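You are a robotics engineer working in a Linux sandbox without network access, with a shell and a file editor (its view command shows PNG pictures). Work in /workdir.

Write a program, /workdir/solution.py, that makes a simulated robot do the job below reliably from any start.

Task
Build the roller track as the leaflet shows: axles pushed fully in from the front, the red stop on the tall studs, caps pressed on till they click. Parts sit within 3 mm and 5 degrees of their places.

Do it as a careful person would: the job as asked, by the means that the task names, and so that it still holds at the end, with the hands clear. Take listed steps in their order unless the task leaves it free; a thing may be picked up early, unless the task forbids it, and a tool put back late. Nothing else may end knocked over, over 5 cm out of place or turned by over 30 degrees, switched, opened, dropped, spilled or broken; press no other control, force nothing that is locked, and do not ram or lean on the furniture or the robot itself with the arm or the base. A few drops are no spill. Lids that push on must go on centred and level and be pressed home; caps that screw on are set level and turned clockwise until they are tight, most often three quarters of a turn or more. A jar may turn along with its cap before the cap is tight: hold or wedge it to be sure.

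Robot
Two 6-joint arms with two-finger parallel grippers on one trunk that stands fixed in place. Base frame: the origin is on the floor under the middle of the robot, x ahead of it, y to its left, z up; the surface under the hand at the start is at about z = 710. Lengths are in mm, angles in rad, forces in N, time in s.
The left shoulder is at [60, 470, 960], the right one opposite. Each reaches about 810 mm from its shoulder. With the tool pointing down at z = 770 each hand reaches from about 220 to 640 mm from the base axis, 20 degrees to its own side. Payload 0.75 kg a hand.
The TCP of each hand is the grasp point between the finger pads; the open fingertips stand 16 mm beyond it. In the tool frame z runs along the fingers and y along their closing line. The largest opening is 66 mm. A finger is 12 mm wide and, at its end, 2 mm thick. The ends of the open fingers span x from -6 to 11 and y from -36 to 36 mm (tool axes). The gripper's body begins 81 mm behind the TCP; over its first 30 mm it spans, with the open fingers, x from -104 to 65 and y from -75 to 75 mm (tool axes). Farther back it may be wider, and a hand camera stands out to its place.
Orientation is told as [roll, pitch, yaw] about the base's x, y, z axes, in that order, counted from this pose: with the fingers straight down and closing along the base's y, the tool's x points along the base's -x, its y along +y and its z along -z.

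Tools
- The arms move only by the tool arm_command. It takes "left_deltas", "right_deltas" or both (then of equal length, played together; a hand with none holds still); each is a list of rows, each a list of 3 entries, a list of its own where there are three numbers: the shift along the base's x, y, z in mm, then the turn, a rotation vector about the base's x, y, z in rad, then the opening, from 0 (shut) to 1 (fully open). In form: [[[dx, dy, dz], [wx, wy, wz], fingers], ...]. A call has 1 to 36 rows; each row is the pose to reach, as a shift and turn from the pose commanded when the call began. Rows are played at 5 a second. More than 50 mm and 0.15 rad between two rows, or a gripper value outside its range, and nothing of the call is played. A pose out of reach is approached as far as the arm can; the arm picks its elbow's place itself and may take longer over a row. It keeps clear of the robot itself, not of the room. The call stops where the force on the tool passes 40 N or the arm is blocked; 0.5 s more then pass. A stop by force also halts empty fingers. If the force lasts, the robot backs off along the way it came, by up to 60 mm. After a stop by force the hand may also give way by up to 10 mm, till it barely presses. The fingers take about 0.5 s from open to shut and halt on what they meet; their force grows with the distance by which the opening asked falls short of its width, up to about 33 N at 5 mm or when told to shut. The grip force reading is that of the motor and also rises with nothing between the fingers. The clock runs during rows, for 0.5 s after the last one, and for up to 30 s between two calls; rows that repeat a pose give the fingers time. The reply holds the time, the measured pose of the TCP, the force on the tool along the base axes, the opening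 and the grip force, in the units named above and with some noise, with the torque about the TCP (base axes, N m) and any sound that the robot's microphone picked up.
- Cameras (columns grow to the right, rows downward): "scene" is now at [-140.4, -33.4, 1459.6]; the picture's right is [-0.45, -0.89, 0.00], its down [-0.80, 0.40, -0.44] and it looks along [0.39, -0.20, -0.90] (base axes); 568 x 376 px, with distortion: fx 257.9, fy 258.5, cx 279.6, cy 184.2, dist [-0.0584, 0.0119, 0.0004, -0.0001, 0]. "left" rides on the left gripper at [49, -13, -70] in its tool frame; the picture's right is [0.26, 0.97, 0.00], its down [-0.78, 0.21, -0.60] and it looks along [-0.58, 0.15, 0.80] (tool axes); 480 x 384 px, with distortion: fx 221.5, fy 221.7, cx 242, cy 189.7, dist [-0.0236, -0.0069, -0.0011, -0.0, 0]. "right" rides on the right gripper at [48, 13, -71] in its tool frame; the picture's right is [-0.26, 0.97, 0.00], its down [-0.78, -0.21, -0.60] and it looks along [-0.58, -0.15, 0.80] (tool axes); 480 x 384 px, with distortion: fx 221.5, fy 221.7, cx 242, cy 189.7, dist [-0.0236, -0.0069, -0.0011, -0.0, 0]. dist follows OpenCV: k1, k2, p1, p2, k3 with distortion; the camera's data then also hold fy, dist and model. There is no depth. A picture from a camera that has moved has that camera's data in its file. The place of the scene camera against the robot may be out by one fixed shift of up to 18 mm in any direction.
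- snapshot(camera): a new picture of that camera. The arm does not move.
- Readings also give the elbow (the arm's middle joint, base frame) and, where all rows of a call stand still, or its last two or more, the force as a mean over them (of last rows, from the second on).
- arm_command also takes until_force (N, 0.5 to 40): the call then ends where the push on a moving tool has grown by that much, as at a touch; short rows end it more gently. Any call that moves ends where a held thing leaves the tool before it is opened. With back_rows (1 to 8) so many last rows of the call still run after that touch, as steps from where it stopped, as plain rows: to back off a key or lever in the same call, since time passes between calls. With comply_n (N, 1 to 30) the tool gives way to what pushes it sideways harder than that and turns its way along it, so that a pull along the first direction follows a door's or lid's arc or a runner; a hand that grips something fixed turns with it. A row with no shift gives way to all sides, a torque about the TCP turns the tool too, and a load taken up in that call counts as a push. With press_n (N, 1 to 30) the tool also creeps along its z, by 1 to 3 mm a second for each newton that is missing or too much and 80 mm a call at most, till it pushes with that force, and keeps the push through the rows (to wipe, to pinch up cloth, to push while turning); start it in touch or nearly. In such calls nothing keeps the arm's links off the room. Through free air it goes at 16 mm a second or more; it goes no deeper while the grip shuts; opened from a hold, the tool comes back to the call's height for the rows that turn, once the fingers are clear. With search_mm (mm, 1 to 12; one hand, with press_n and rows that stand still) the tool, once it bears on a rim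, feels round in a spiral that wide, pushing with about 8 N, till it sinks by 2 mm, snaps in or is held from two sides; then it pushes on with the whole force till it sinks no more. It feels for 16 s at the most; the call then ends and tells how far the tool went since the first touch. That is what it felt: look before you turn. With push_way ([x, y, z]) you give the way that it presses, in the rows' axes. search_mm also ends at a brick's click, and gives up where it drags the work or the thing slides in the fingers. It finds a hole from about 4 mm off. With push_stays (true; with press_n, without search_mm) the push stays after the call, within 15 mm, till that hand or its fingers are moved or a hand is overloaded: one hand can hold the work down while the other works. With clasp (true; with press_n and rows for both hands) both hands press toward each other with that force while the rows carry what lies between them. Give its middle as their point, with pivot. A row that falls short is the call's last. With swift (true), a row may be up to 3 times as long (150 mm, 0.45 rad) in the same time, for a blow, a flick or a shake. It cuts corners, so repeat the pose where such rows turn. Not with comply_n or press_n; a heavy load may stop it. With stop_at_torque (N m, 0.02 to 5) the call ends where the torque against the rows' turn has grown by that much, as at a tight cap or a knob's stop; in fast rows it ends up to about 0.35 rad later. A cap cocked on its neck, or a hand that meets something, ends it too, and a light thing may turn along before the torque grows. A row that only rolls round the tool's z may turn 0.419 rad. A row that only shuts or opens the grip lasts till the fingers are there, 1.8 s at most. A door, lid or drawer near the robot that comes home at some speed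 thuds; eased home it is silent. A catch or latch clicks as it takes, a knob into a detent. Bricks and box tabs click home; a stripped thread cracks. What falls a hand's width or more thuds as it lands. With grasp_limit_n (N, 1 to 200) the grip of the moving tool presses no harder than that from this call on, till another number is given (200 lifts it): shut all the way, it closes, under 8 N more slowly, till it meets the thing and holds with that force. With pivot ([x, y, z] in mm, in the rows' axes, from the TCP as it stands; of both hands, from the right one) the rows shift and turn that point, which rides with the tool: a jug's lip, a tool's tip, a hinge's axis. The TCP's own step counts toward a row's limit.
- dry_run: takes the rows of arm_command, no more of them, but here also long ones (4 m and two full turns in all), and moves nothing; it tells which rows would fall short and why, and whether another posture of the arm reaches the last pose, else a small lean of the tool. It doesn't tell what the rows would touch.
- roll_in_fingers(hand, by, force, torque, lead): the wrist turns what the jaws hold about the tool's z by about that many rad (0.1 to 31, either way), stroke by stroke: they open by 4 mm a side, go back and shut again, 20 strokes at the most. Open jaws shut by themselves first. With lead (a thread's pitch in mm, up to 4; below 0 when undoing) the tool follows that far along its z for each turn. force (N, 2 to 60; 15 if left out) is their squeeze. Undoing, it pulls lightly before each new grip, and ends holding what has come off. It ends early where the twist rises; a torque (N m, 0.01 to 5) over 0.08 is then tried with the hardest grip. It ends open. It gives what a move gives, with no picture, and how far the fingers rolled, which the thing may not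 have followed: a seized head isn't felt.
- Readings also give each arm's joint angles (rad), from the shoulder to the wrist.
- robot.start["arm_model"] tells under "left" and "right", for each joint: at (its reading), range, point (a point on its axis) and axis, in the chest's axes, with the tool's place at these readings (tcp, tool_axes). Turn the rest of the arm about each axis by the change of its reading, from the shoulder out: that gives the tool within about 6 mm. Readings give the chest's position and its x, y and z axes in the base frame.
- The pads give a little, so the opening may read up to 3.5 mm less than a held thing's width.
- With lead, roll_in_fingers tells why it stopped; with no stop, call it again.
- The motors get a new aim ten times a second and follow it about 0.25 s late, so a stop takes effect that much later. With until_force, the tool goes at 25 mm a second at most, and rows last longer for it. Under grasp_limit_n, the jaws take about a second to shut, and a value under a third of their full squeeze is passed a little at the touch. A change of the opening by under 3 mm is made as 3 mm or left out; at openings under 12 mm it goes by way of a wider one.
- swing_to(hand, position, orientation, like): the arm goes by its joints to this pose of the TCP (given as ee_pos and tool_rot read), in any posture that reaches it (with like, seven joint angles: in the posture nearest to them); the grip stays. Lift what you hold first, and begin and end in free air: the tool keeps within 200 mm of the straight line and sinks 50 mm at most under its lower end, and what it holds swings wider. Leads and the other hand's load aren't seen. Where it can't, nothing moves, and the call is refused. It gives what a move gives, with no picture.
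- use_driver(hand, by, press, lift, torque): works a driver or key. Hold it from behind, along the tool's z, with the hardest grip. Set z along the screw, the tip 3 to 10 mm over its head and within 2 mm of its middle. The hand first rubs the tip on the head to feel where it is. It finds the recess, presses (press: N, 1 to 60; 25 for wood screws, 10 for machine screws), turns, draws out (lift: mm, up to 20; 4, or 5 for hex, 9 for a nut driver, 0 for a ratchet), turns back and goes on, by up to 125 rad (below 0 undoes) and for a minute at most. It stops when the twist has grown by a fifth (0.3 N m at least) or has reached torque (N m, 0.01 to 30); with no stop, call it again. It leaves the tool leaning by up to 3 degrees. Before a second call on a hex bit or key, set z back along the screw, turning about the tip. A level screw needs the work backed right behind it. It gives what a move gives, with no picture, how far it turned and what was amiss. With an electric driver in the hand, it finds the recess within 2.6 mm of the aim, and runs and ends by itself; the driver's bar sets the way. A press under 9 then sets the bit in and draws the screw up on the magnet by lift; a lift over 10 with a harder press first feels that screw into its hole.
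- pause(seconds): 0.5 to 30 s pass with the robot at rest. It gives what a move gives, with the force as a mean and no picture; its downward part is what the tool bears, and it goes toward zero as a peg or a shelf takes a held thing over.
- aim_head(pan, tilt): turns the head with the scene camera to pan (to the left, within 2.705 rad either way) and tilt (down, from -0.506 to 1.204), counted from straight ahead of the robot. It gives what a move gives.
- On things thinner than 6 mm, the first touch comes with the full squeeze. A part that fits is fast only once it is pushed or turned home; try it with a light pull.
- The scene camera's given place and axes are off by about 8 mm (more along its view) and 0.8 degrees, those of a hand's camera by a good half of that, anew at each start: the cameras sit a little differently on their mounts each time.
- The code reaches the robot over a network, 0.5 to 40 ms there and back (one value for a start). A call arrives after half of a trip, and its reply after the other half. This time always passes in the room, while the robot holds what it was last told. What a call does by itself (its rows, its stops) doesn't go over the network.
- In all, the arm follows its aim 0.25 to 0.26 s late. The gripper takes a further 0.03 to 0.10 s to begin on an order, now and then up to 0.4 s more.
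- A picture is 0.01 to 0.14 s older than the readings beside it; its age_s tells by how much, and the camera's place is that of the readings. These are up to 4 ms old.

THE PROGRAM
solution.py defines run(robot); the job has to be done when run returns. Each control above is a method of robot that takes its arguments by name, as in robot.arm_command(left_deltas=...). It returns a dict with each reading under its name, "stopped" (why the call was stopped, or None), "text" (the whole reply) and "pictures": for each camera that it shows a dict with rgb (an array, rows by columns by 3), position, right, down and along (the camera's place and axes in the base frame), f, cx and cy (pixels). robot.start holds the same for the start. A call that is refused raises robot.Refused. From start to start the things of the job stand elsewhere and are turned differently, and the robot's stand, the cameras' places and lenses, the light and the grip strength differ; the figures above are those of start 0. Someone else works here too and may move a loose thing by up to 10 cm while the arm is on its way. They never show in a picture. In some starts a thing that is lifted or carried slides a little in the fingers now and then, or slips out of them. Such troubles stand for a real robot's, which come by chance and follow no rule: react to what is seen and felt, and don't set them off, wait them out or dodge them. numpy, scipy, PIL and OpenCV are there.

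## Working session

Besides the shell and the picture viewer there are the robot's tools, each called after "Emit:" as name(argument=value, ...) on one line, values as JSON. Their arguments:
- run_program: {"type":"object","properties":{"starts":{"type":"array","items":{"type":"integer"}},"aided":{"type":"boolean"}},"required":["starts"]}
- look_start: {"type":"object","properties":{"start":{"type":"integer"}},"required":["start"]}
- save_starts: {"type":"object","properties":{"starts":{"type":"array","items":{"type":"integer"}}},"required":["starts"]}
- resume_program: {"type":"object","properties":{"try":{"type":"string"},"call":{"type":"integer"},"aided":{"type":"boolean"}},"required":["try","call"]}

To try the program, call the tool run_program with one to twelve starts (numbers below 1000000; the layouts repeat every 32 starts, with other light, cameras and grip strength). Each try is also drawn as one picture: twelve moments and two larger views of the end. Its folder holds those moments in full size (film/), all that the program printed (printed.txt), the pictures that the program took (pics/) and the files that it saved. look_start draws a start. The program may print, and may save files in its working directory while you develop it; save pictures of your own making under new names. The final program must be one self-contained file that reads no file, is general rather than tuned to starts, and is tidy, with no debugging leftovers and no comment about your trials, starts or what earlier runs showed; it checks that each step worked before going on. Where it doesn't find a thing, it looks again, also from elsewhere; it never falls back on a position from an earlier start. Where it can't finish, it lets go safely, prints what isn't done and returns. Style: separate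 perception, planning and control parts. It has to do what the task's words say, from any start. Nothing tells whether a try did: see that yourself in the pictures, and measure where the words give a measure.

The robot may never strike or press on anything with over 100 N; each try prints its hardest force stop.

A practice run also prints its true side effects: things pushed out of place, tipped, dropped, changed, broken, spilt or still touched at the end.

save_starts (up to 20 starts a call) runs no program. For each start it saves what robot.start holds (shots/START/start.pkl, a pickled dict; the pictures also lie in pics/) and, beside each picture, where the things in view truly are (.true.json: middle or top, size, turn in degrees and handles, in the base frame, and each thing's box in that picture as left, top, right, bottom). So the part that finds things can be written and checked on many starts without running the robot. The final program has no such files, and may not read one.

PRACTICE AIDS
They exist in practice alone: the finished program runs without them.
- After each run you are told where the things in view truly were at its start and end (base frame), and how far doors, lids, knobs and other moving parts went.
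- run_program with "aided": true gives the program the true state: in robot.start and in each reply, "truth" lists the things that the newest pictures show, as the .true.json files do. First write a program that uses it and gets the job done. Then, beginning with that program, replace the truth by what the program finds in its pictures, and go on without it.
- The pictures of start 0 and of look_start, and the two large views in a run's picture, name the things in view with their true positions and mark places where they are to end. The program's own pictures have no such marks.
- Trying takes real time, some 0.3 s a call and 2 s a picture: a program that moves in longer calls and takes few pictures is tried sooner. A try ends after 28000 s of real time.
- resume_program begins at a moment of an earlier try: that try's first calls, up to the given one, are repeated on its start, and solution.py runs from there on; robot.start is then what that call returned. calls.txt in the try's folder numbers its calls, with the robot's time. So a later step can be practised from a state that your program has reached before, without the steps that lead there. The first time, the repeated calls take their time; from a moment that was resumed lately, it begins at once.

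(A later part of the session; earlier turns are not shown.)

```bash
cd /workdir; cat src/d_vision.py src/e_chain.py src/f_hand.py
```

```text
from c_model import *

BOARD_RGB = np.array([160.0, 150.0, 125.0])
# Each colour as mean and spread of (log red/green, log blue/green, log brightness), with the board as BOARD_RGB.
COLOURS = {
    "board": ((0.07, -0.17, 4.35), (0.055, 0.065, 0.55)),
    "plate": ((-0.09, 0.09, 4.15), (0.05, 0.06, 0.4)),
    "black": ((-0.02, 0.0, 3.2), (0.1, 0.12, 0.45)),
    "finger": ((0.08, -0.1, 3.3), (0.18, 0.2, 0.35)),
    "hole": ((0.0, 0.1, 2.9), (0.6, 0.6, 0.5)),
    "steel": ((0.0, 0.02, 4.65), (0.13, 0.15, 0.5)),
    "blue": ((-0.33, 0.36, 4.2), (0.16, 0.15, 0.5)),
    "orange": ((0.57, -1.0, 4.6), (0.11, 0.3, 0.4)),
    "red": ((1.15, -0.15, 4.15), (0.22, 0.13, 0.4)),
    "yellow": ((0.15, -1.35, 4.5), (0.06, 0.25, 0.45)),
    "wood": ((0.3, -0.35, 4.1), (0.13, 0.15, 0.5)),
}
NAMES = list(COLOURS) + ["other"]
OTHER = NAMES.index("other")
MEANS, SPREADS = (np.array([c[k] for c in COLOURS.values()] + [(9, 9, 9)], np.float32) for k in (0, 1))


def likeness(rgb, colour, tolerance=1.0):
    """From 0 to 1, how well pixels suit a colour, given by its index."""
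    logs = np.log(np.maximum(rgb, 0) + 8)
    features = np.stack([logs[..., 0] - logs[..., 1], logs[..., 2] - logs[..., 1], np.log(rgb.mean(-1) + 8)], -1)
    return 1 / (1 + ((((features - MEANS[colour]) / SPREADS[colour]) ** 2).sum(-1) / (3 * tolerance) ** 2) ** 3)


def camera_pose(data):
    axes = np.array([data["right"], data["down"], data["along"]]).T
    return pose(data["position"], Rotation.from_matrix(axes).as_matrix())


class Picture:
    """One picture with its lens, taken from a frame with x to the right, y down and z along the view."""

    def __init__(self, data, frame, gain=(1, 1, 1)):
        self.frame, self.gain = frame, np.array(gain, np.float32)
        self.focal = np.array([data["f"], data.get("fy", data["f"])])
        self.centre = np.array([data["cx"], data["cy"]])
        self.dist = np.array(data.get("dist", np.zeros(5)), float)
        self.raw = np.asarray(data["rgb"], np.float32)
        self.rgb = self.raw * self.gain
        self.size = np.array(self.raw.shape[1::-1])

    @property
    def eye(self):
        return self.frame.world[:3, 3]

    def _bent(self, xy):
        k1, k2, p1, p2, k3 = self.dist
        x, y = xy[:, 0], xy[:, 1]
        r2 = np.minimum(x * x + y * y, 3.0)
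        radial = 1 + r2 * (k1 + r2 * (k2 + r2 * k3))
        return np.c_[x * radial + 2 * p1 * x * y + p2 * (r2 + 2 * x * x),
                     y * radial + 2 * p2 * x * y + p1 * (r2 + 2 * y * y)]

    def project(self, points):
        """Pixels of points; those behind the camera land far outside."""
        local = apply(inv(self.frame.world), points)
        pixels = self._bent(local[:, :2] / np.maximum(local[:, 2:], 1e-3)) * self.focal + self.centre
        return np.where(local[:, 2:] > 5, np.clip(pixels, -1e4, 1e4), -1e4)

    def rays(self, pixels):
        """Unit rays through pixels."""
        bent = (np.asarray(pixels, float) - self.centre) / self.focal
        xy = bent.copy()
        for _ in range(5):
            xy += bent - self._bent(xy)
        rays = np.c_[xy, np.ones(len(xy))] @ self.frame.world[:3, :3].T
        return rays / np.linalg.norm(rays, axis=1, keepdims=True)

    def inside(self, pixels, margin=3):
        return ((pixels >= margin) & (pixels <= self.size - 1 - margin)).all(-1)

    def sample(self, pixels):
        maps = (np.atleast_2d(pixels[..., k]).astype(np.float32) for k in (0, 1))
        values = cv2.remap(self.rgb, *maps, cv2.INTER_LINEAR, None, cv2.BORDER_REPLICATE)
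        return values if pixels.ndim > 2 else values[0]

    def cast(self, pixels, bodies):
        """For each pixel: distance, body index and colour index of what the model shows there."""
        rays, eye = self.rays(pixels), self.eye
        depth, owner, colour = np.full(len(rays), np.inf), np.full(len(rays), -1), np.full(len(rays), OTHER)
        for k, body in enumerate(bodies):
            to_body = inv(body.world)
            local_eye, local_rays = apply(to_body, eye), rays @ to_body[:3, :3].T
            for solid in body.solids:
                at, distance = solid.hit(local_eye, local_rays)
                if len(at):
                    at, distance = at[distance < depth[at]], distance[distance < depth[at]]
                    depth[at], owner[at], colour[at] = distance, k, NAMES.index(solid.colour)
        return depth, owner, colour

    def grid(self, step):
        return np.mgrid[step // 2:self.size[1]:step, step // 2:self.size[0]:step].reshape(2, -1).T[:, ::-1] * 1.0

    def balance(self, bodies):
        """Scales the colours so that the lit board looks like BOARD_RGB."""
        pixels = self.grid(8)
        seen = self.sample(pixels)[self.cast(pixels, bodies)[2] == NAMES.index("board")]
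        ratio = np.log((seen[:, 0] + 8) / (seen[:, 2] + 8))
        seen = seen[(np.abs(ratio - 0.25) < 0.3) & (seen.min(1) > 35)]
        if len(seen) > 30:
            brightness = seen.mean(1)
            change = BOARD_RGB / (np.median(seen / brightness[:, None], axis=0) * np.percentile(brightness, 75))
            self.gain = (self.gain * change).astype(np.float32)
            self.rgb = self.raw * self.gain


class Marks:
    """Points that should show a colour or, with a weight below zero, should not."""

    def __init__(self, *groups):
        """Each group is (points, name of the colour, weight of the whole group)."""
        self.points = np.vstack([points for points, _, _ in groups])
        self.colours = np.concatenate([[NAMES.index(name)] * len(points) for points, name, _ in groups])
        self.weights = np.concatenate([[weight / len(points)] * len(points) for points, _, weight in groups])

    def score(self, maps, clouds):
        return sum(colour_map.votes(clouds, self.colours) @ self.weights for colour_map in maps)

    def best_pose(self, maps, poses, cov):
        """Of the poses, the one that suits the maps best, bettered by a step within cov; and its score."""
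        scores = [self.score(maps, self.points @ t[:, :3, :3].transpose(0, 2, 1) + t[:, None, :3, 3])
                  for t in np.array_split(poses, len(poses) * len(self.points) // 200000 + 1)]
        t = poses[np.concatenate(scores).argmax()]
        step, best = best_step(lambda steps: self.score(maps, moved(apply(t, self.points), steps, t[:3, 3])), cov)
        return nudged(t, step), best


class ColourMap:
    """Tells how well a picture suits coloured points, leaving out what the given bodies hide or explain."""

    STEP = 4

    def __init__(self, picture, bodies, colours, blur=0.7, tolerance=1.0):
        self.picture = picture
        shape = (picture.size[::-1] + self.STEP // 2 - 1) // self.STEP
        depth, _, shown = (v.reshape(shape) for v in picture.cast(picture.grid(self.STEP), bodies))
        self.depth = cv2.erode(np.minimum(depth, 1e4), np.ones((2, 2)))
        shown = cv2.resize(shown.astype(np.uint8), tuple(picture.size), interpolation=cv2.INTER_NEAREST)
        self.maps = np.zeros(picture.rgb.shape[:2] + (len(NAMES),), np.float32)
        smooth = cv2.GaussianBlur(picture.rgb, (0, 0), 0.6)
        board, plate = (likeness(smooth, NAMES.index(name)) for name in ("board", "plate"))
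        for colour in np.unique(colours):
            rival = {"board": 0, "blue": plate / 2}.get(NAMES[colour], board)
            suits = likeness(smooth, colour, tolerance) * (1 - rival)
            explained = cv2.dilate((shown == colour).astype(np.uint8), np.ones((3, 3))) > 0
            self.maps[..., colour] = cv2.GaussianBlur(np.where(explained, 0, 2 * suits - 1), (0, 0), blur)

    def votes(self, points, colours):
        """For points (..., 3): from -1 (another colour) over 0 (not seen) to 1 (their colour)."""
        flat = points.reshape(-1, 3)
        pixels = self.picture.project(flat)
        column, row = np.clip(pixels.round(), 0, self.picture.size - 1).astype(int).T
        depth = self.depth[np.minimum(row // self.STEP, len(self.depth) - 1),
                           np.minimum(column // self.STEP, self.depth.shape[1] - 1)]
        seen = self.picture.inside(pixels, 0) & (np.linalg.norm(flat - self.picture.eye, axis=1) < depth + 12)
        colours = np.broadcast_to(colours, points.shape[:-1]).ravel()
        return (self.maps[row, column, colours] * seen).reshape(points.shape[:-1])


def moved(points, steps, origin):
    """The points after each of many steps, which turn about the origin."""
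    turned_points = Rotation.from_rotvec(steps[:, 3:]).as_matrix() @ (points - origin).T
    return turned_points.transpose(0, 2, 1) + origin + steps[:, None, :3]


def best_step(score, cov, count=400, rounds=5):
    """The step with the highest score, sought at random in a cloud that starts as cov and shrinks."""
    random, mean = np.random.default_rng(0), np.zeros(len(cov))
    for k in range(rounds):
        steps = np.vstack([mean, random.multivariate_normal(mean, cov, count, method="eigh")])
        scores = score(steps)
        elite = steps[np.argsort(-scores)[:count // 16]]
        mean, cov = elite[:count // 50].mean(0), np.cov(elite.T) + 0.1 * cov
    return elite[0], scores.max()


def slopes(points, ways, bodies, owners, reference, estimates):
    """How far each point, fixed in its body, moves along its way against the reference per step of the estimates."""
    lineages, columns = [body.lineage for body in bodies], []
    for frame, derivative in (estimate.freedom() for estimate in estimates):
        sign = np.array([frame in line for line in lineages], float)[owners] - (frame in reference.lineage)
        at, column = np.flatnonzero(sign), np.zeros((len(points), derivative.shape[1]))
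        if len(at):
            axes = frame.parent.world[:3, :3] if frame.parent else np.eye(3)
            lever = np.cross(points[at] - frame.world[:3, 3], ways[at])
            column[at] = np.c_[ways[at] @ axes, lever @ axes] * sign[at, None] @ derivative
        columns.append(column)
    return np.hstack(columns)


class Edges:
    """Points on the outlines that the model shows in one picture, to be matched to the colour edges near them."""

    def __init__(self, picture, bodies, traced):
        self.picture, self.bodies = picture, bodies
        rows = self._outlines(traced)
        pixels = picture.project(rows[:, 3:6])
        cells = (pixels // 3) @ [1, 1000] + 1e6 * (rows[:, 12] * 16 + rows[:, 13])
        keep = np.unique(cells, return_index=True)[1]
        keep = keep[picture.inside(pixels[keep], 4)]
        rows, pixels = rows[keep], pixels[keep]
        along = picture.project(rows[:, 3:6] + 0.2 * rows[:, 6:9]) - pixels
        normal = along[:, ::-1] * [1, -1] / np.maximum(np.linalg.norm(along, axis=1, keepdims=True), 1e-9)
        out = picture.project(rows[:, 3:6] + 0.2 * rows[:, 9:12]) - pixels
        normal *= np.where((normal * out).sum(1, keepdims=True) < 0, -1, 1)
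        probes = np.vstack([pixels + step * normal for step in (-0.3, -1.8, 0.3, 1.8)])
        depth, owner, colour = (v.reshape(4, -1) for v in picture.cast(probes, bodies))
        distance, crease = np.linalg.norm(rows[:, 3:6] - picture.eye, axis=1), rows[:, 14] > 0
        good = (owner[0] == rows[:, 12]) & (colour[0] == rows[:, 13]) & (colour[1] == colour[0])
        good &= (colour[2] == colour[3]) & (depth[0] > distance - 8) & (depth[2] > distance - 8)
        shaded = np.isin(colour[0], [NAMES.index("blue"), NAMES.index("red")])
        good &= np.where(crease, (colour[2] == colour[0]) & shaded, colour[2] != colour[0])
        self.local, self.owner, self.crease = rows[good, :3], owner[0, good], crease[good]
        self.pixels, self.normal, self.found = pixels[good], normal[good], pixels[good]
        self.inner, self.outer = colour[0, good], colour[2, good]
        self.quality, self.residual = np.ones(good.sum()), np.zeros(good.sum())

    def _outlines(self, traced):
        """One row for each point: place in its body, place, tangent, outward way, body, colour, is a crease."""
        rows = [np.zeros((0, 15))]
        for body in traced:
            t = body.world
            local_eye = apply(inv(t), self.picture.eye)
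            for solid in (solid for solid in body.solids if solid.traced):
                seen, crease = solid.outline(local_eye)
                points = solid.points[seen]
                tags = np.tile([self.bodies.index(body), NAMES.index(solid.colour)], (len(seen), 1))
                rows.append(np.c_[points, apply(t, points), solid.tangents[seen] @ t[:3, :3].T,
                                  solid.outward[seen] @ t[:3, :3].T, tags, crease])
        return np.vstack(rows)

    def match(self, window):
        """Seeks, up to so many pixels across each outline, the edge with the right colours on its two sides."""
        steps = np.arange(-2 * window - 5, 2 * window + 6) / 2
        line = self.pixels[:, None] + steps[None, :, None] * self.normal[:, None]
        side = (self.normal[:, ::-1] * [0.8, -0.8])[:, None]
        profile = sum(self.picture.sample(line + k * side) for k in (-1, 0, 1)) / 3
        inner, outer = profile[:, 1:-9], profile[:, 9:-1]
        beyond = np.where(self.outer[:, None] == OTHER, 1 - likeness(outer, self.inner[:, None]),
                          likeness(outer, self.outer[:, None]))
        suits = likeness(inner, self.inner[:, None]) * beyond
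        slope = (profile[:, 6:-2] + profile[:, 5:-3] - profile[:, 3:-5] - profile[:, 2:-6]) / 3
        grey = slope.mean(-1, keepdims=True)
        slope = np.sqrt(grey[..., 0] ** 2 + 4 * ((slope - grey) ** 2).mean(-1))
        before, here, after = slope[:, :-2], slope[:, 1:-1], slope[:, 2:]
        strength = np.clip((here - 2.5) / 8, 0, 1) * ((here >= before) & (here > after)) * suits
        steps = steps[5:-5]
        score = strength * here ** 0.3 * np.exp(-0.5 * (steps / window) ** 2) * self.picture.inside(line[:, 5:-5], 2)
        at = np.arange(len(score)), score.argmax(1)
        peak = 0.25 * (after[at] - before[at]) / np.maximum(2 * here[at] - before[at] - after[at], 1e-6)
        self.found = self.pixels + (steps[at[1]] + np.clip(peak, -0.25, 0.25))[:, None] * self.normal
        self.quality = np.where(strength[at] > 0.2, strength[at], 0)
        return self

    def weights(self):
        """What each point is worth; the points of one colour of one body share a part of their errors."""
        group = self.owner * 16 + self.inner
        count = np.bincount(group, self.quality)[group]
        vague = np.isin(self.inner, [NAMES.index(name) for name in ("board", "plate", "steel")])
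        return self.quality / (0.12 + 0.003 * count) / np.where(vague, 5, 1)

    def linearised(self, estimates):
        """Updates the residuals, in pixels, and gives their derivatives by the steps of each estimate."""
        points = np.zeros((len(self.owner), 3))
        for k in np.unique(self.owner):
            points[self.owner == k] = apply(self.bodies[k].world, self.local[self.owner == k])
        self.residual = ((self.picture.project(points) - self.found) * self.normal).sum(1)
        camera = self.picture.frame.world
        local = apply(inv(camera), points)
        slope = self.normal * self.picture.focal / local[:, 2:]
        slope = np.c_[slope, -(slope * local[:, :2]).sum(1) / local[:, 2]] @ camera[:3, :3].T
        return slopes(points, slope, self.bodies, self.owner, self.picture.frame, estimates)


class Fit:
    """Moves the estimates until the outlines of the traced bodies lie on the edges of the pictures."""

    def __init__(self, pictures, bodies, traced, estimates, windows, first_steps=None):
        self.estimates = estimates
        ends = np.cumsum([len(estimate.cov) for estimate in estimates])
        self.slices = [slice(end - len(estimate.cov), end) for estimate, end in zip(estimates, ends)]
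        self.prior = block_diag(*(np.linalg.inv(estimate.cov) for estimate in estimates))
        self.total = np.zeros(ends[-1])
        self._move(np.concatenate([(first_steps or {}).get(e, np.zeros(len(e.cov))) for e in estimates]))
        for window in windows:
            self.edges = [Edges(picture, bodies, traced) for picture in pictures]
            self.edges = [edges.match(window) for edges in self.edges if len(edges.owner)]
            for scale in (window / 2, window / 3, window / 4):
                self._step(scale)

    def _move(self, step):
        self.total += step
        for estimate, at in zip(self.estimates, self.slices):
            estimate.nudge(step[at])

    def _step(self, scale):
        self.information, pull = self.prior.copy(), -self.prior @ self.total
        for edges in self.edges:
            jacobian = edges.linearised(self.estimates)
            weight = edges.weights() / (1 + (edges.residual / scale) ** 2) / max(1, scale)
            self.information += jacobian.T @ (jacobian * weight[:, None])
            pull -= jacobian.T @ (weight * edges.residual)
        self._move(np.linalg.solve(self.information, pull))

    def accept(self, rejected=()):
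        """Keeps the new estimates, but for the rejected ones."""
        cov = np.linalg.inv(self.information)
        for estimate, at in zip(self.estimates, self.slices):
            if estimate in rejected:
                estimate.nudge(-self.total[at])
            else:
                estimate.cov = (cov[at, at] + cov[at, at].T) / 2

    def undo(self):
        self._move(-self.total.copy())

    def support(self, bodies, picture=None):
        """How many outline points of these bodies were expected, and the share of them that was found."""
        expected = found = 0
        for edges in (edges for edges in self.edges if picture in (None, edges.picture)):
            mine = np.array([body in bodies for body in edges.bodies])[edges.owner] & ~edges.crease
            expected += mine.sum()
            found += (mine & (edges.quality > 0) & (np.abs(edges.residual) < 1.2)).sum()
        return int(expected), found / max(expected, 1)
from d_vision import *

JOINTS = [0, 1, 3, 4, 5, 6]


def turns(axis, angles):
    """Rotation matrices about the y (1) or z (2) axis, for an array of angles."""
    i, j = (axis + 1) % 3, (axis + 2) % 3
    r = np.zeros(np.shape(angles) + (3, 3))
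    r[..., axis, axis] = 1
    r[..., i, i] = r[..., j, j] = np.cos(angles)
    r[..., j, i] = np.sin(angles)
    r[..., i, j] = -r[..., j, i]
    return r


class Chain:
    """Kinematics of an arm with waist, shoulder, elbow and a roll-pitch-roll wrist, in the base frame."""

    AXES = (2, 1, 1, 2, 1, 2)

    def __init__(self, model, chest):
        at, points, axes = (np.array(model[key])[JOINTS] for key in ("at", "point", "axis"))
        tool = pose(model["tcp"] + chest, Rotation.from_matrix(np.array(model["tool_axes"]).T).as_matrix())
        corners = np.vstack([points[[1, 2, 4]] + chest, tool[:3, 3]])
        self.shoulder, self.lengths = corners[0], np.linalg.norm(np.diff(corners, axis=0), axis=1)
        self.limits = np.array(model["range"])[JOINTS]
        self.signs, self.zeros = np.ones(6), np.zeros(6)
        angles = self._angles(tool)
        self.signs = np.sign((self.links(angles)[1] * axes).sum(1))
        self.zeros = angles - self.signs * at

    def links(self, q):
        """For one or many postures: shoulder, elbow, wrist and TCP; the joints' axes; the tool's rotation."""
        angles = self.signs * np.asarray(q) + self.zeros
        r, axes, directions = np.eye(3), [], []
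        for k, axis in enumerate(self.AXES):
            r = r @ turns(axis, angles[..., k])
            axes.append(r[..., axis] * self.signs[k])
            if axis == 1:
                directions.append(r[..., 2])
        steps = np.stack([0 * directions[0]] + directions, -2) * np.r_[0, self.lengths][:, None]
        return self.shoulder + steps.cumsum(-2), np.stack(axes, -2), r

    def pose(self, q):
        corners, _, r = self.links(q)
        return pose(corners[3], r)

    def jacobian(self, q):
        corners, axes, _ = self.links(q)
        return np.vstack([np.cross(axes, corners[3] - corners[[0, 0, 1, 2, 2, 2]]).T, axes.T])

    def loads(self, q):
        """The torque that the arm's own weight puts on each joint, roughly, in N m."""
        corners, axes, _ = self.links(q)
        middles = (corners[:-1] + corners[1:]) / 2
        moments = [np.cross((middles[k:] - corners[k]).sum(0), -0.008 * Z) for k in (0, 0, 1, 2, 2, 2)]
        return (np.array(moments) * axes).sum(1)

    def _angles(self, tool):
        upper, fore, hand = self.lengths
        wrist = tool[:3, 3] - hand * tool[:3, 2] - self.shoulder
        cosine = (wrist @ wrist - upper ** 2 - fore ** 2) / (2 * upper * fore)
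        if abs(cosine) > 1:
            return None
        waist, elbow = np.arctan2(wrist[1], wrist[0]), np.arccos(cosine)
        lift = np.arctan2(norm(wrist[:2]), wrist[2]) - np.arctan2(fore * np.sin(elbow), upper + fore * cosine)
        r = (turns(2, waist) @ turns(1, lift + elbow)).T @ tool[:3, :3]
        return np.array([waist, lift, elbow, np.arctan2(r[1, 2], r[0, 2]), np.arccos(np.clip(r[2, 2], -1, 1)),
                         np.arctan2(r[2, 1], -r[2, 0])])

    def solve(self, tool):
        """The posture with the elbow up and the wrist bent down that gives this pose; None out of reach."""
        angles = self._angles(tool)
        if angles is not None:
            return (self.signs * (angles - self.zeros) + np.pi) % (2 * np.pi) - np.pi
        return None
from e_chain import *


class Hand(Frame):
    """Where a hand truly is in the kit's frame: what its joints read, put right by errors that pictures pin down.

    The errors are the pose of the arm's stand, the joints' zeros, their sag under load, the seat of the gripper,
    and a rest that wanders as the arm moves.
    """

    STAND, ZEROS, SAG, SEAT, WANDER = slice(0, 6), slice(6, 12), slice(12, 18), slice(18, 21), slice(21, 27)
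    WANDERING = spread(0.6, 0.2)

    def __init__(self, side, start):
        joints = np.diag(np.r_[12, 8, 15, 35, 35, 40, 0.1, 0.5, 1.5, 4, 4, 0.1] ** 2 * 1e-6)
        cov = block_diag(spread((20, 20, 12), (0.3, 0.3, 1.2)), joints, np.diag([0.5, 0.5, 4]), self.WANDERING)
        super().__init__(np.eye(4), cov, solids=hand_solids() + [camera_solid()])
        self.prior = cov.copy()
        self.side, self.chain = side, Chain(start["arm_model"][side], np.array(start["chest position"]))
        self.base, self.errors, self.q, self.gain = np.eye(4), np.zeros(len(cov)), None, np.ones(3)
        self.fingers = [Frame(np.eye(4), None, self, finger_solids(sign)) for sign in (-1, 1)]
        self.read(start)
        self.lens = start["pictures"][side]
        self.camera = Frame(inv(self.local) @ camera_pose(self.lens), spread(5, 0.4), self)

    @property
    def bodies(self):
        return [self] + self.fingers

    @property
    def stand(self):
        """The base frame as this arm has it, in the kit's frame."""
        return nudged(np.eye(4), self.errors[self.STAND]) @ self.base

    def read(self, reply):
        q = np.array(reply[self.side + "_joint angles"])[JOINTS]
        if self.q is not None:
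            kept = np.ones(len(self.cov))
            kept[self.WANDER] = share = np.exp(-np.abs(q - self.q).sum() / 0.6)
            self.errors, self.cov = self.errors * kept, self.cov * np.outer(kept, kept)
            self.cov[self.WANDER, self.WANDER] += (1 - share ** 2) * self.WANDERING
        self.set(q, reply[self.side + "_grip_width"])

    def set(self, q, opening):
        self.q, self.opening, self.local = q, opening, self.place(q)
        for finger, sign in zip(self.fingers, (-1, 1)):
            finger.local = pose(sign * opening / 2 * Y)

    def true_angles(self, q):
        return q + self.errors[self.ZEROS] + self.errors[self.SAG] * self.chain.loads(q)

    def place(self, q):
        """The tool's pose where the joints read q."""
        tool = self.stand @ self.chain.pose(self.true_angles(q)) @ pose(self.errors[self.SEAT])
        return nudged(tool, self.errors[self.WANDER])

    def posture(self, tool):
        """What the joints read with the tool at this pose; None out of reach."""
        tool = inv(self.stand) @ nudged(tool, -self.errors[self.WANDER]) @ pose(-self.errors[self.SEAT])
        q = self.chain.solve(tool)
        return None if q is None else 2 * q - self.true_angles(q)

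    def freedom(self):
        stand = np.eye(6)
        stand[:3, 3:] = np.cross(self.local[:3, 3], np.eye(3))
        joints = np.kron(np.eye(2), self.stand[:3, :3]) @ self.chain.jacobian(self.true_angles(self.q))
        seat = np.vstack([self.local[:3, :3], np.zeros((3, 3))])
        return self, np.hstack([stand, joints, joints * self.chain.loads(self.q), seat, np.eye(6)])

    def nudge(self, step):
        self.errors = self.errors + step
        self.local = self.place(self.q)
```

```bash
cd /workdir; cat src/g_scene.py src/h_space.py
```

```text
from f_hand import *

TABLE_HEIGHT = 710
SIDES = ("left", "right")


class Trouble(Exception):
    """A step that can't be done."""


class Part(Frame):
    """A part of the kit. Its parent is the hand that holds it; seat is its pose once it is built in."""

    def __init__(self, kind, local, cov):
        super().__init__(local, cov, None, kind.solids)
        self.kind, self.seat = kind, None

    @property
    def keys(self):
        return apply(self.world, self.kind.keys)

    def about_pads(self, cov):
        """The covariance of a held part's pose, given that of its point between the pads."""
        lever = np.eye(6)
        lever[:3, 3:] = np.cross(self.local[:3, 3] - (FINGER_X, 0, 10), np.eye(3))
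        return lever @ cov @ lever.T

    def sliding(self, mm):
        """How a held part may have moved between the pads."""
        return self.about_pads(spread((mm, 0.1, mm), (0.15, 1.4 * mm, 0.15)))

    def attach(self, hand, picked):
        """Notes that the hand has shut on the part, which has centred it and turned it flat to the pads."""
        t = inv(hand.world) @ picked
        across = t[:3, :3] @ self.kind.closing
        square = rot(np.cross(across, Y * np.sign(across[1]))) @ t[:3, :3]
        grip = min(apply(t, self.kind.grips), key=norm)
        self.local, self.parent = pose(grip * (1, 0, 1) + square @ t[:3, :3].T @ (t[:3, 3] - grip), square), hand
        self.cov = self.about_pads(spread((1, 0.5, 1), (1, 2, 1)))

    def detach(self):
        self.local, self.parent, self.cov = self.world, None, spread(1.5, 1.5)


def level_poses(places, yaws):
    """A level pose for each of the places at each of the yaws."""
    poses = np.tile(np.eye(4), (len(places), len(yaws), 1, 1))
    poses[:, :, :3, :3], poses[:, :, :3, 3] = turns(2, np.array(yaws)), np.array(places)[:, None]
    return poses.reshape(-1, 4, 4)


def part_marks(kind):
    """The colours of a part inside its outline, and not just outside it."""
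    return Marks(*((solid.shell(outward), solid.colour, weight / len(kind.filled))
                   for solid in kind.filled for outward, weight in ((-2.5, 1), (5, -0.5))))


def finger_marks(hand):
    """The colour of the fingers inside their outline, as the hand's own camera sees it, and not outside it."""
    groups = []
    for finger in hand.fingers:
        wedge = finger.solids[0]
        seen, crease = wedge.outline(apply(inv(finger.world), hand.camera.world[:3, 3]))
        seen = seen[~crease & (wedge.points[seen, 2] > -15)]
        groups += [(apply(finger.world, wedge.points[seen] - 1.5 * sign * wedge.outward[seen]), "finger", sign)
                   for sign in (1, -1)]
    return Marks(*groups)


def kit_marks(placed):
    """The colours of the board, of the base plate and of the parts placed as (kind, pose)."""
    plate = np.array([(x, y, PLATE_TOP) for x in (-54, -40, 0, 54) for y in np.linspace(-152, 152, 12)])
    groups = [(plate, "plate", 0.25)]
    groups += [(apply(t, kind.solids[0].shell(-3)[::2]), kind.solids[0].colour, kind.length / 2000)
               for kind, t in placed]
    board = np.array([(x, y, 0) for x in np.linspace(-195, 110, 9) for y in np.linspace(-340, 340, 19)])
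    taken = cKDTree(np.vstack([points[:, :2] for points, _, _ in groups]))
    return Marks(*groups, (board[taken.query(board[:, :2])[0] > 22], "board", 0.4))


class Scene:
    """What is known of the kit, its parts and the hands, kept up to date by pictures."""

    def __init__(self, robot):
        self.robot, self.parts = robot, []
        self.kit, self.room = (Frame(np.eye(4), solids=solids) for solids in (kit_solids(), room_solids()))
        self.hands = [Hand(side, robot.start) for side in SIDES]
        self.fit, self.pictures, self.last_seen = None, [], {}

    @property
    def bodies(self):
        return [self.kit, self.room] + self.parts + [body for hand in self.hands for body in hand.bodies]

    def shoot(self, hand):
        return Picture(self.robot.snapshot(camera=hand.side)["pictures"][hand.side], hand.camera, hand.gain)

    def mount_camera(self, hand, pictures):
        """Finds how the hand's camera sits from the outline of its open fingers."""
        marks, eye = finger_marks(hand), hand.camera.world[:3, 3]
        maps = [ColourMap(picture, [], marks.colours, 2) for picture in pictures]
        turn = np.kron(np.eye(2), hand.local[:3, :3])
        step, _ = best_step(lambda steps: marks.score(maps, moved(marks.points, -steps @ turn.T, eye)),
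                            hand.camera.cov, 1000)
        fit = Fit(pictures, hand.fingers, hand.fingers, [hand.camera], (12, 8, 5, 3, 2, 2), {hand.camera: step})
        return fit.support(hand.fingers)[1] > 0.6

    def overview(self):
        """Seeks the kit in a picture from the head; if it is there, notes where it and its big parts are."""
        data = self.robot.snapshot(camera="scene")["pictures"]["scene"]
        eye = Frame(camera_pose(data), spread((20, 20, 15), (0.8, 0.8, 2)))
        picture, marks = Picture(data, eye), kit_marks([(ROLLER, runner) for runner in RUNNERS])
        places = [(x, y, TABLE_HEIGHT - TABLE_TOP) for x in range(300, 700, 16) for y in range(-500, 500, 16)]
        kit, _ = marks.best_pose([ColourMap(picture, [], marks.colours, 1.5, 1.8)],
                                 level_poses(places, np.arange(-42, 43, 6) * DEG), spread(10, (0.5, 0.5, 3)))
        eye.local, self.parts = inv(kit) @ eye.local, []
        picture.balance([self.kit])
        self.fit = Fit([picture], [self.kit, self.room], [self.kit], [eye], (5, 3, 2))
        if self.fit.support([self.kit])[1] < 0.4:
            return False
        kit = camera_pose(data) @ inv(eye.local)
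        kit = pose(np.r_[kit[:2, 3], TABLE_HEIGHT - TABLE_TOP], rot(rotvec(kit[:3, :3]) * Z))
        for hand in self.hands:
            hand.base = inv(kit)
            hand.set(hand.q, hand.opening)
        self.take_stock((ROLLER, RAIL, STOP), [picture])
        return len(self.parts) >= 4

    def missing(self, kind):
        return sum(part.kind is kind for part in self.parts) < kind.count

    def seek(self, kind, pictures):
        """The best match by colour for a part that lies where no known body does; None if there is none."""
        marks, middle = part_marks(kind), apply(kind.rest, kind.solids[0].centre)
        maps, places = [ColourMap(picture, self.bodies, marks.colours) for picture in pictures], [np.zeros((0, 3))]
        for colour_map, level in product(maps, (0, TABLE_TOP)):
            pixels = np.argwhere(colour_map.maps[..., marks.colours[0]] > 0.2)[:, ::-1]
            eye, rays = colour_map.picture.eye, colour_map.picture.rays(pixels)
            rays = rays[rays[:, 2] < -0.1]
            beneath = eye + rays * (level + middle[2] - eye[2]) / rays[:, 2:] - middle[2] * Z
            on_board = ((beneath > BOARD.low) & (beneath < BOARD.high))[:, :2].all(1)
            places.append(beneath[on_board == (level == 0)])
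        places = np.vstack(places)
        places = places[(np.abs(places[:, :2] - (-60, 0)) < (200, 450)).all(1)]
        if not len(places):
            return None
        places = places[np.unique(places[:, :2] // (kind.width / 3 + 1), axis=0, return_index=True)[1]]
        yaws = np.arange(-np.pi / 2, np.pi * (1.5 if kind is AXLE else 0.5), kind.width / kind.length)
        poses = level_poses(places[::len(places) // 400 + 1], yaws) @ shifted(kind.rest, -middle * (1, 1, 0))
        cov = spread((4, 4, 0.2), (0.2, 0.2, 3))
        t, score = marks.best_pose(maps, poses, cov)
        print("seek", kind.name, t[:3, 3], round(score, 2))  # dev
        return Part(kind, t, cov) if score > 0.3 else None

    def confirm(self, new, pictures):
        """Fits parts that were added on a guess, and takes back those whose outlines the pictures don't show."""
        if new:
            fit = Fit(pictures, self.bodies, new, new, (4, 3, 2))
            fit.accept()
            for part in new:
                part.cov = part.cov + spread((2, 2, 0.2), (0.2, 0.2, 1))
                expected, share = fit.support([part])
                print(part.kind.name, part.world[:3, 3], expected, round(share, 2))  # dev
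                if expected < (30 if part.kind is AXLE else 8) or share < 0.45:
                    self.parts.remove(part)

    def take_stock(self, kinds, pictures):
        """Adds the parts of these kinds that are missing so far, where colours and outlines show them."""
        known = len(self.parts)
        for kind in kinds:
            while self.missing(kind) and (part := self.seek(kind, pictures)):
                self.parts.append(part)
        self.confirm(self.parts[known:], pictures)

    def vacant(self, kind, poses):
        """Those of the poses at which a part of this kind would be clear of the loose parts and of its like."""
        others = [apply(part.world, part.kind.skin) for part in self.parts
                  if part.parent is None and (part.seat is None or part.kind is kind)]
        taken = cKDTree(np.vstack(others + [1e4 * Z]))
        return [t for t in poses if taken.query(apply(t, kind.skin))[0].min() > 8]

    def check_saddles(self, pictures):
        """Adds the axles that lie in their saddles."""
        new = [Part(AXLE, t, spread((2, 1, 0.5), 0.5)) for t in self.vacant(AXLE, SADDLES)]
        self.parts += new
        self.confirm(new, pictures)

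    def register(self, hand):
        """Finds a hand's pose, however roughly it is known, from the colours in its picture."""
        picture, marks = self.shoot(hand), kit_marks([(part.kind, part.world) for part in self.parts])
        maps, derivative = [ColourMap(picture, hand.fingers, marks.colours, 3, 1.8)], hand.freedom()[1]
        cov = derivative @ hand.cov @ derivative.T
        step, _ = best_step(lambda steps: marks.score(maps, moved(marks.points, -steps, hand.local[:3, 3])),
                            cov, 1500, 7)
        step = hand.cov @ derivative.T @ np.linalg.solve(cov, step)
        hand.nudge(step)
        picture.balance(self.bodies)
        hand.nudge(-step)
        self.fit = Fit([picture], self.bodies, [self.kit] + self.parts, [hand] + self.parts, (9, 6, 4, 3, 2),
                       {hand: step})
        if self.fit.support([self.kit] + self.parts)[1] < 0.45:
            self.fit.undo()
            return False
        self.fit.accept()
        hand.gain, self.pictures = picture.gain, [picture]
        return True

    @property
    def traced(self):
        return [self.kit] + self.parts + [finger for hand in self.hands for finger in hand.fingers]

    def look(self, hands, windows=(5, 3, 2), sliding=0.5):
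        """Takes a picture from each of these hands and fits all that they show; held parts may have slid so far."""
        self.pictures = [self.shoot(hand) for hand in hands]
        for part in self.parts:
            part.cov = part.cov + (spread(0.05, 0.03) if part.parent is None else part.sliding(sliding))
        for hand in self.hands:
            hand.cov[hand.WANDER, hand.WANDER] += spread(0.2, 0.05)
        self.jolt(0.05)
        self.fit = Fit(self.pictures, self.bodies, self.traced, self.hands + self.parts, windows)
        self.fit.accept([part for part in self.parts if self.fit.support([part])[1] < 0.3])

    def jolt(self, mm):
        """Allows for the board having slid on the table by about so much."""
        for hand in self.hands:
            hand.cov[hand.STAND, hand.STAND] += spread((mm, mm, 0), (0, 0, mm / 5))

    def seen(self, part):
        """Whether the last look showed the part's outline where it is thought to be."""
        expected, share = self.fit.support([part])
        return expected >= 8 and share >= 0.4

    def relocate(self, part, cov):
        """Seeks a part in the last look's pictures, within cov of where it was thought to be; tells if it was found."""
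        marks, (expected, share) = part_marks(part.kind), self.fit.support([part])
        others = [body for body in self.bodies if body is not part]
        maps = [ColourMap(picture, others, marks.colours, 1.5) for picture in self.pictures]
        turn = np.kron(np.eye(2), part.parent.world[:3, :3] if part.parent else np.eye(3))
        points, known = apply(part.world, marks.points), part.cov
        step, score = best_step(lambda steps: marks.score(maps, moved(points, steps @ turn.T, part.world[:3, 3])), cov)
        part.cov = cov
        fit = Fit(self.pictures, self.bodies, [part], [part], (8, 5, 3, 2), {part: step})
        count, better = fit.support([part])
        print("relocate", part.kind.name, expected, round(share, 2), "->", count, round(better, 2), "score", round(score, 2), fit.total[:3], fit.total[3:] / DEG)  # dev
        if better >= max(0.45, share + 0.1) and count * better >= 15:
            fit.accept()
            return True
        fit.undo()
        part.cov = known
        return False

    def load(self, hand):
        return next((part for part in self.parts if part.parent is hand), None)

    def lose(self, part):
        """Forgets a part that isn't where it was thought to be."""
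        self.parts.remove(part)
        self.last_seen[part.kind.name] = part.world

    def read(self, reply):
        """Takes in the robot's readings. Fingers that have shut all the way have lost what they held."""
        for hand in self.hands:
            hand.read(reply)
        for part in [part for part in self.parts if part.parent and part.parent.opening < 2]:
            self.lose(part)
            raise Trouble(f"the {part.kind.name} slipped out of the fingers")

    def doubt(self, part, hands):
        """By how many mm pictures from these hands would leave the keys of a part in doubt."""
        estimates = self.hands + [part]
        information = block_diag(*(np.linalg.inv(hand.cov + 0.3 * hand.prior) for hand in self.hands),
                                 np.linalg.inv(spread(2, 2)))
        for hand in hands:
            edges = Edges(Picture(hand.lens, hand.camera), self.bodies, self.traced)
            jacobian = edges.linearised(estimates)
            information += jacobian.T @ (jacobian * edges.weights()[:, None])
        keys = part.keys
        jacobian = slopes(keys.repeat(3, 0), np.tile(np.eye(3), (len(keys), 1)), [part], np.zeros(keys.size, int),
                          self.kit, estimates)
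        return np.sqrt(np.trace(jacobian @ np.linalg.solve(information, jacobian.T)) / len(keys))
from g_scene import *

BODY_SKIN = np.vstack([solid.shell(4, 14) for solid in hand_solids() + [camera_solid()]])
FINGER_SKIN = np.vstack([solid.skin(spacing) for solid, spacing in zip(finger_solids(1), (4, 10))])
# The robot's own platform, in the base frame, with the distance that the arms keep from it.
PLATFORM = box((-300, 183), (-700, 700), (600, 848), "other")
ARM_MARGIN = 35
FULL_STRETCH = 588


def hand_skin(opening):
    finger = FINGER_SKIN + opening / 2 * Y
    return np.vstack([BODY_SKIN, finger, finger * (1, -1, 1)])


def forearm_skin(hand, q):
    elbow, wrist = apply(hand.stand, hand.chain.links(hand.true_angles(q))[0][1:3])
    return (np.linspace(elbow, wrist, 10)[:, None] + 38 * np.vstack([np.eye(3), -np.eye(3)])).reshape(-1, 3)


class Obstacles:
    """Solids to be kept clear of, each given with its pose and a margin."""

    def __init__(self, entries):
        self.entries = [(solid, inv(t), margin) for solid, t, margin in entries]
        self.low = np.array([apply(t, solid.corners).min(0) - margin for solid, t, margin in entries])
        self.high = np.array([apply(t, solid.corners).max(0) + margin for solid, t, margin in entries])

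    def clearance(self, points, enough):
        """The least distance of the points beyond the margins, if that is less than enough."""
        near = (self.low < points.max(0) + enough) & (self.high > points.min(0) - enough)
        for k in np.flatnonzero(near.all(1)):
            close = points[((points > self.low[k] - enough) & (points < self.high[k] + enough)).all(1)]
            if len(close):
                solid, to_solid, margin = self.entries[k]
                enough = min(enough, solid.clearance(apply(to_solid, close)).min() - margin)
                if enough < 0:
                    break
        return enough


def arm_entries(hand):
    entries = [(solid, body.world, ARM_MARGIN) for body in hand.bodies for solid in body.solids]
    return entries + [(Solid(forearm_skin(hand, hand.q), "other", False), np.eye(4), ARM_MARGIN)]


class Space:
    """Where one hand can go among the things of the scene, but for those ignored, and the given entries."""

    def __init__(self, scene, hand, entries=(), ignored=()):
        bodies = [scene.kit, scene.room] + [p for p in scene.parts if p not in ignored and p.parent is not hand]
        self.hand = hand
        self.obstacles = Obstacles([(solid, body.world, 0) for body in bodies for solid in body.solids
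                                    if solid.colour != "hole"] + [(PLATFORM, hand.stand, -12), *entries])

    def posture(self, tool):
        """The posture for this pose, if it is clear of the joints' limits and of a straight elbow or wrist."""
        q, limits = self.hand.posture(tool), self.hand.chain.limits
        if q is None or (q < limits[:, 0] + 0.1).any() or (q > limits[:, 1] - 0.1).any():
            return None
        return q if self.stretch(q) < FULL_STRETCH and abs(q[3]) < 1.9 and abs(q[4]) > 0.3 else None

    def stretch(self, q):
        corners = self.hand.chain.links(q)[0]
        return norm(corners[2] - corners[0])

    def effort(self, q):
        """How awkward a posture is: stretched, leaning or twisted."""
        tilt = np.arccos(-self.hand.chain.links(q)[2][2, 2])
        return (max(self.stretch(q) - 480, 0) / 40) ** 2 + (tilt / (25 * DEG)) ** 2 + (q[5] / 2.5) ** 2

    def clearance(self, q, skin, enough=20):
        """How clear the arm is in this posture, with skin as the points that go with the tool."""
        points = np.vstack([apply(self.hand.place(q), skin), forearm_skin(self.hand, q)])
        platform = PLATFORM.clearance(apply(self.hand.chain.pose(q), skin)).min()
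        return self.obstacles.clearance(points, enough) if platform > 0 else platform

    def withdrawn(self, q, up, back):
        """The posture with the tool higher, and nearer to the shoulder."""
        tool = self.hand.place(q)
        way = unit((apply(self.hand.stand, self.hand.chain.shoulder) - tool[:3, 3]) * (1, 1, 0))
        return self.posture(shifted(tool, up * Z + back * way))

    def between(self, a, b, mm, rad):
        """Postures on the line from a to b, so close that the tool moves about so far from one to the next."""
        poses = [self.hand.chain.pose(q) for q in np.linspace(a, b, 5)]
        steps = np.abs([gap(t, before) for before, t in zip(poses, poses[1:])])
        count = 4 * max(np.linalg.norm(steps[:, :3], axis=1).max() / mm, np.linalg.norm(steps[:, 3:], axis=1).max() / rad)
        return list(np.linspace(a, b, int(count) + 2)[1:])

    def route(self, goal, skin, margin=15):
        """The corners of a clear way to the goal posture; None if there is none."""
        start = self.hand.q
        ends = [(q, self.hand.place(q)[:3, 3], self.clearance(q, skin, margin) - 1.5) for q in (start, goal)]

        def clear(a, b):
            for q in self.between(a, b, 16, 0.1):
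                at = self.hand.place(q)[:3, 3]
                needed = min([margin] + [least + 0.15 * norm(at - end) for _, end, least in ends])
                if self.clearance(q, skin, margin) < needed:
                    return False
            return True

        lifts = [(0, 0), (30, 0), (60, 15), (100, 40), (60, 100), (150, 100), (220, 160)]
        firsts, lasts = ([self.withdrawn(q, *lift) if any(lift) else q for lift in lifts] for q in (start, goal))
        firsts = [(k, q) for k, q in enumerate(firsts) if q is not None and (not k or clear(start, q))]
        lasts = [(k, q) for k, q in enumerate(lasts) if q is not None and (not k or clear(q, goal))]
        for (_, first), (_, last) in sorted(product(firsts, lasts), key=lambda p: p[0][0] ** 2 + p[1][0] ** 2):
            if clear(first, last):
                return [first, last, goal]
        return None
```

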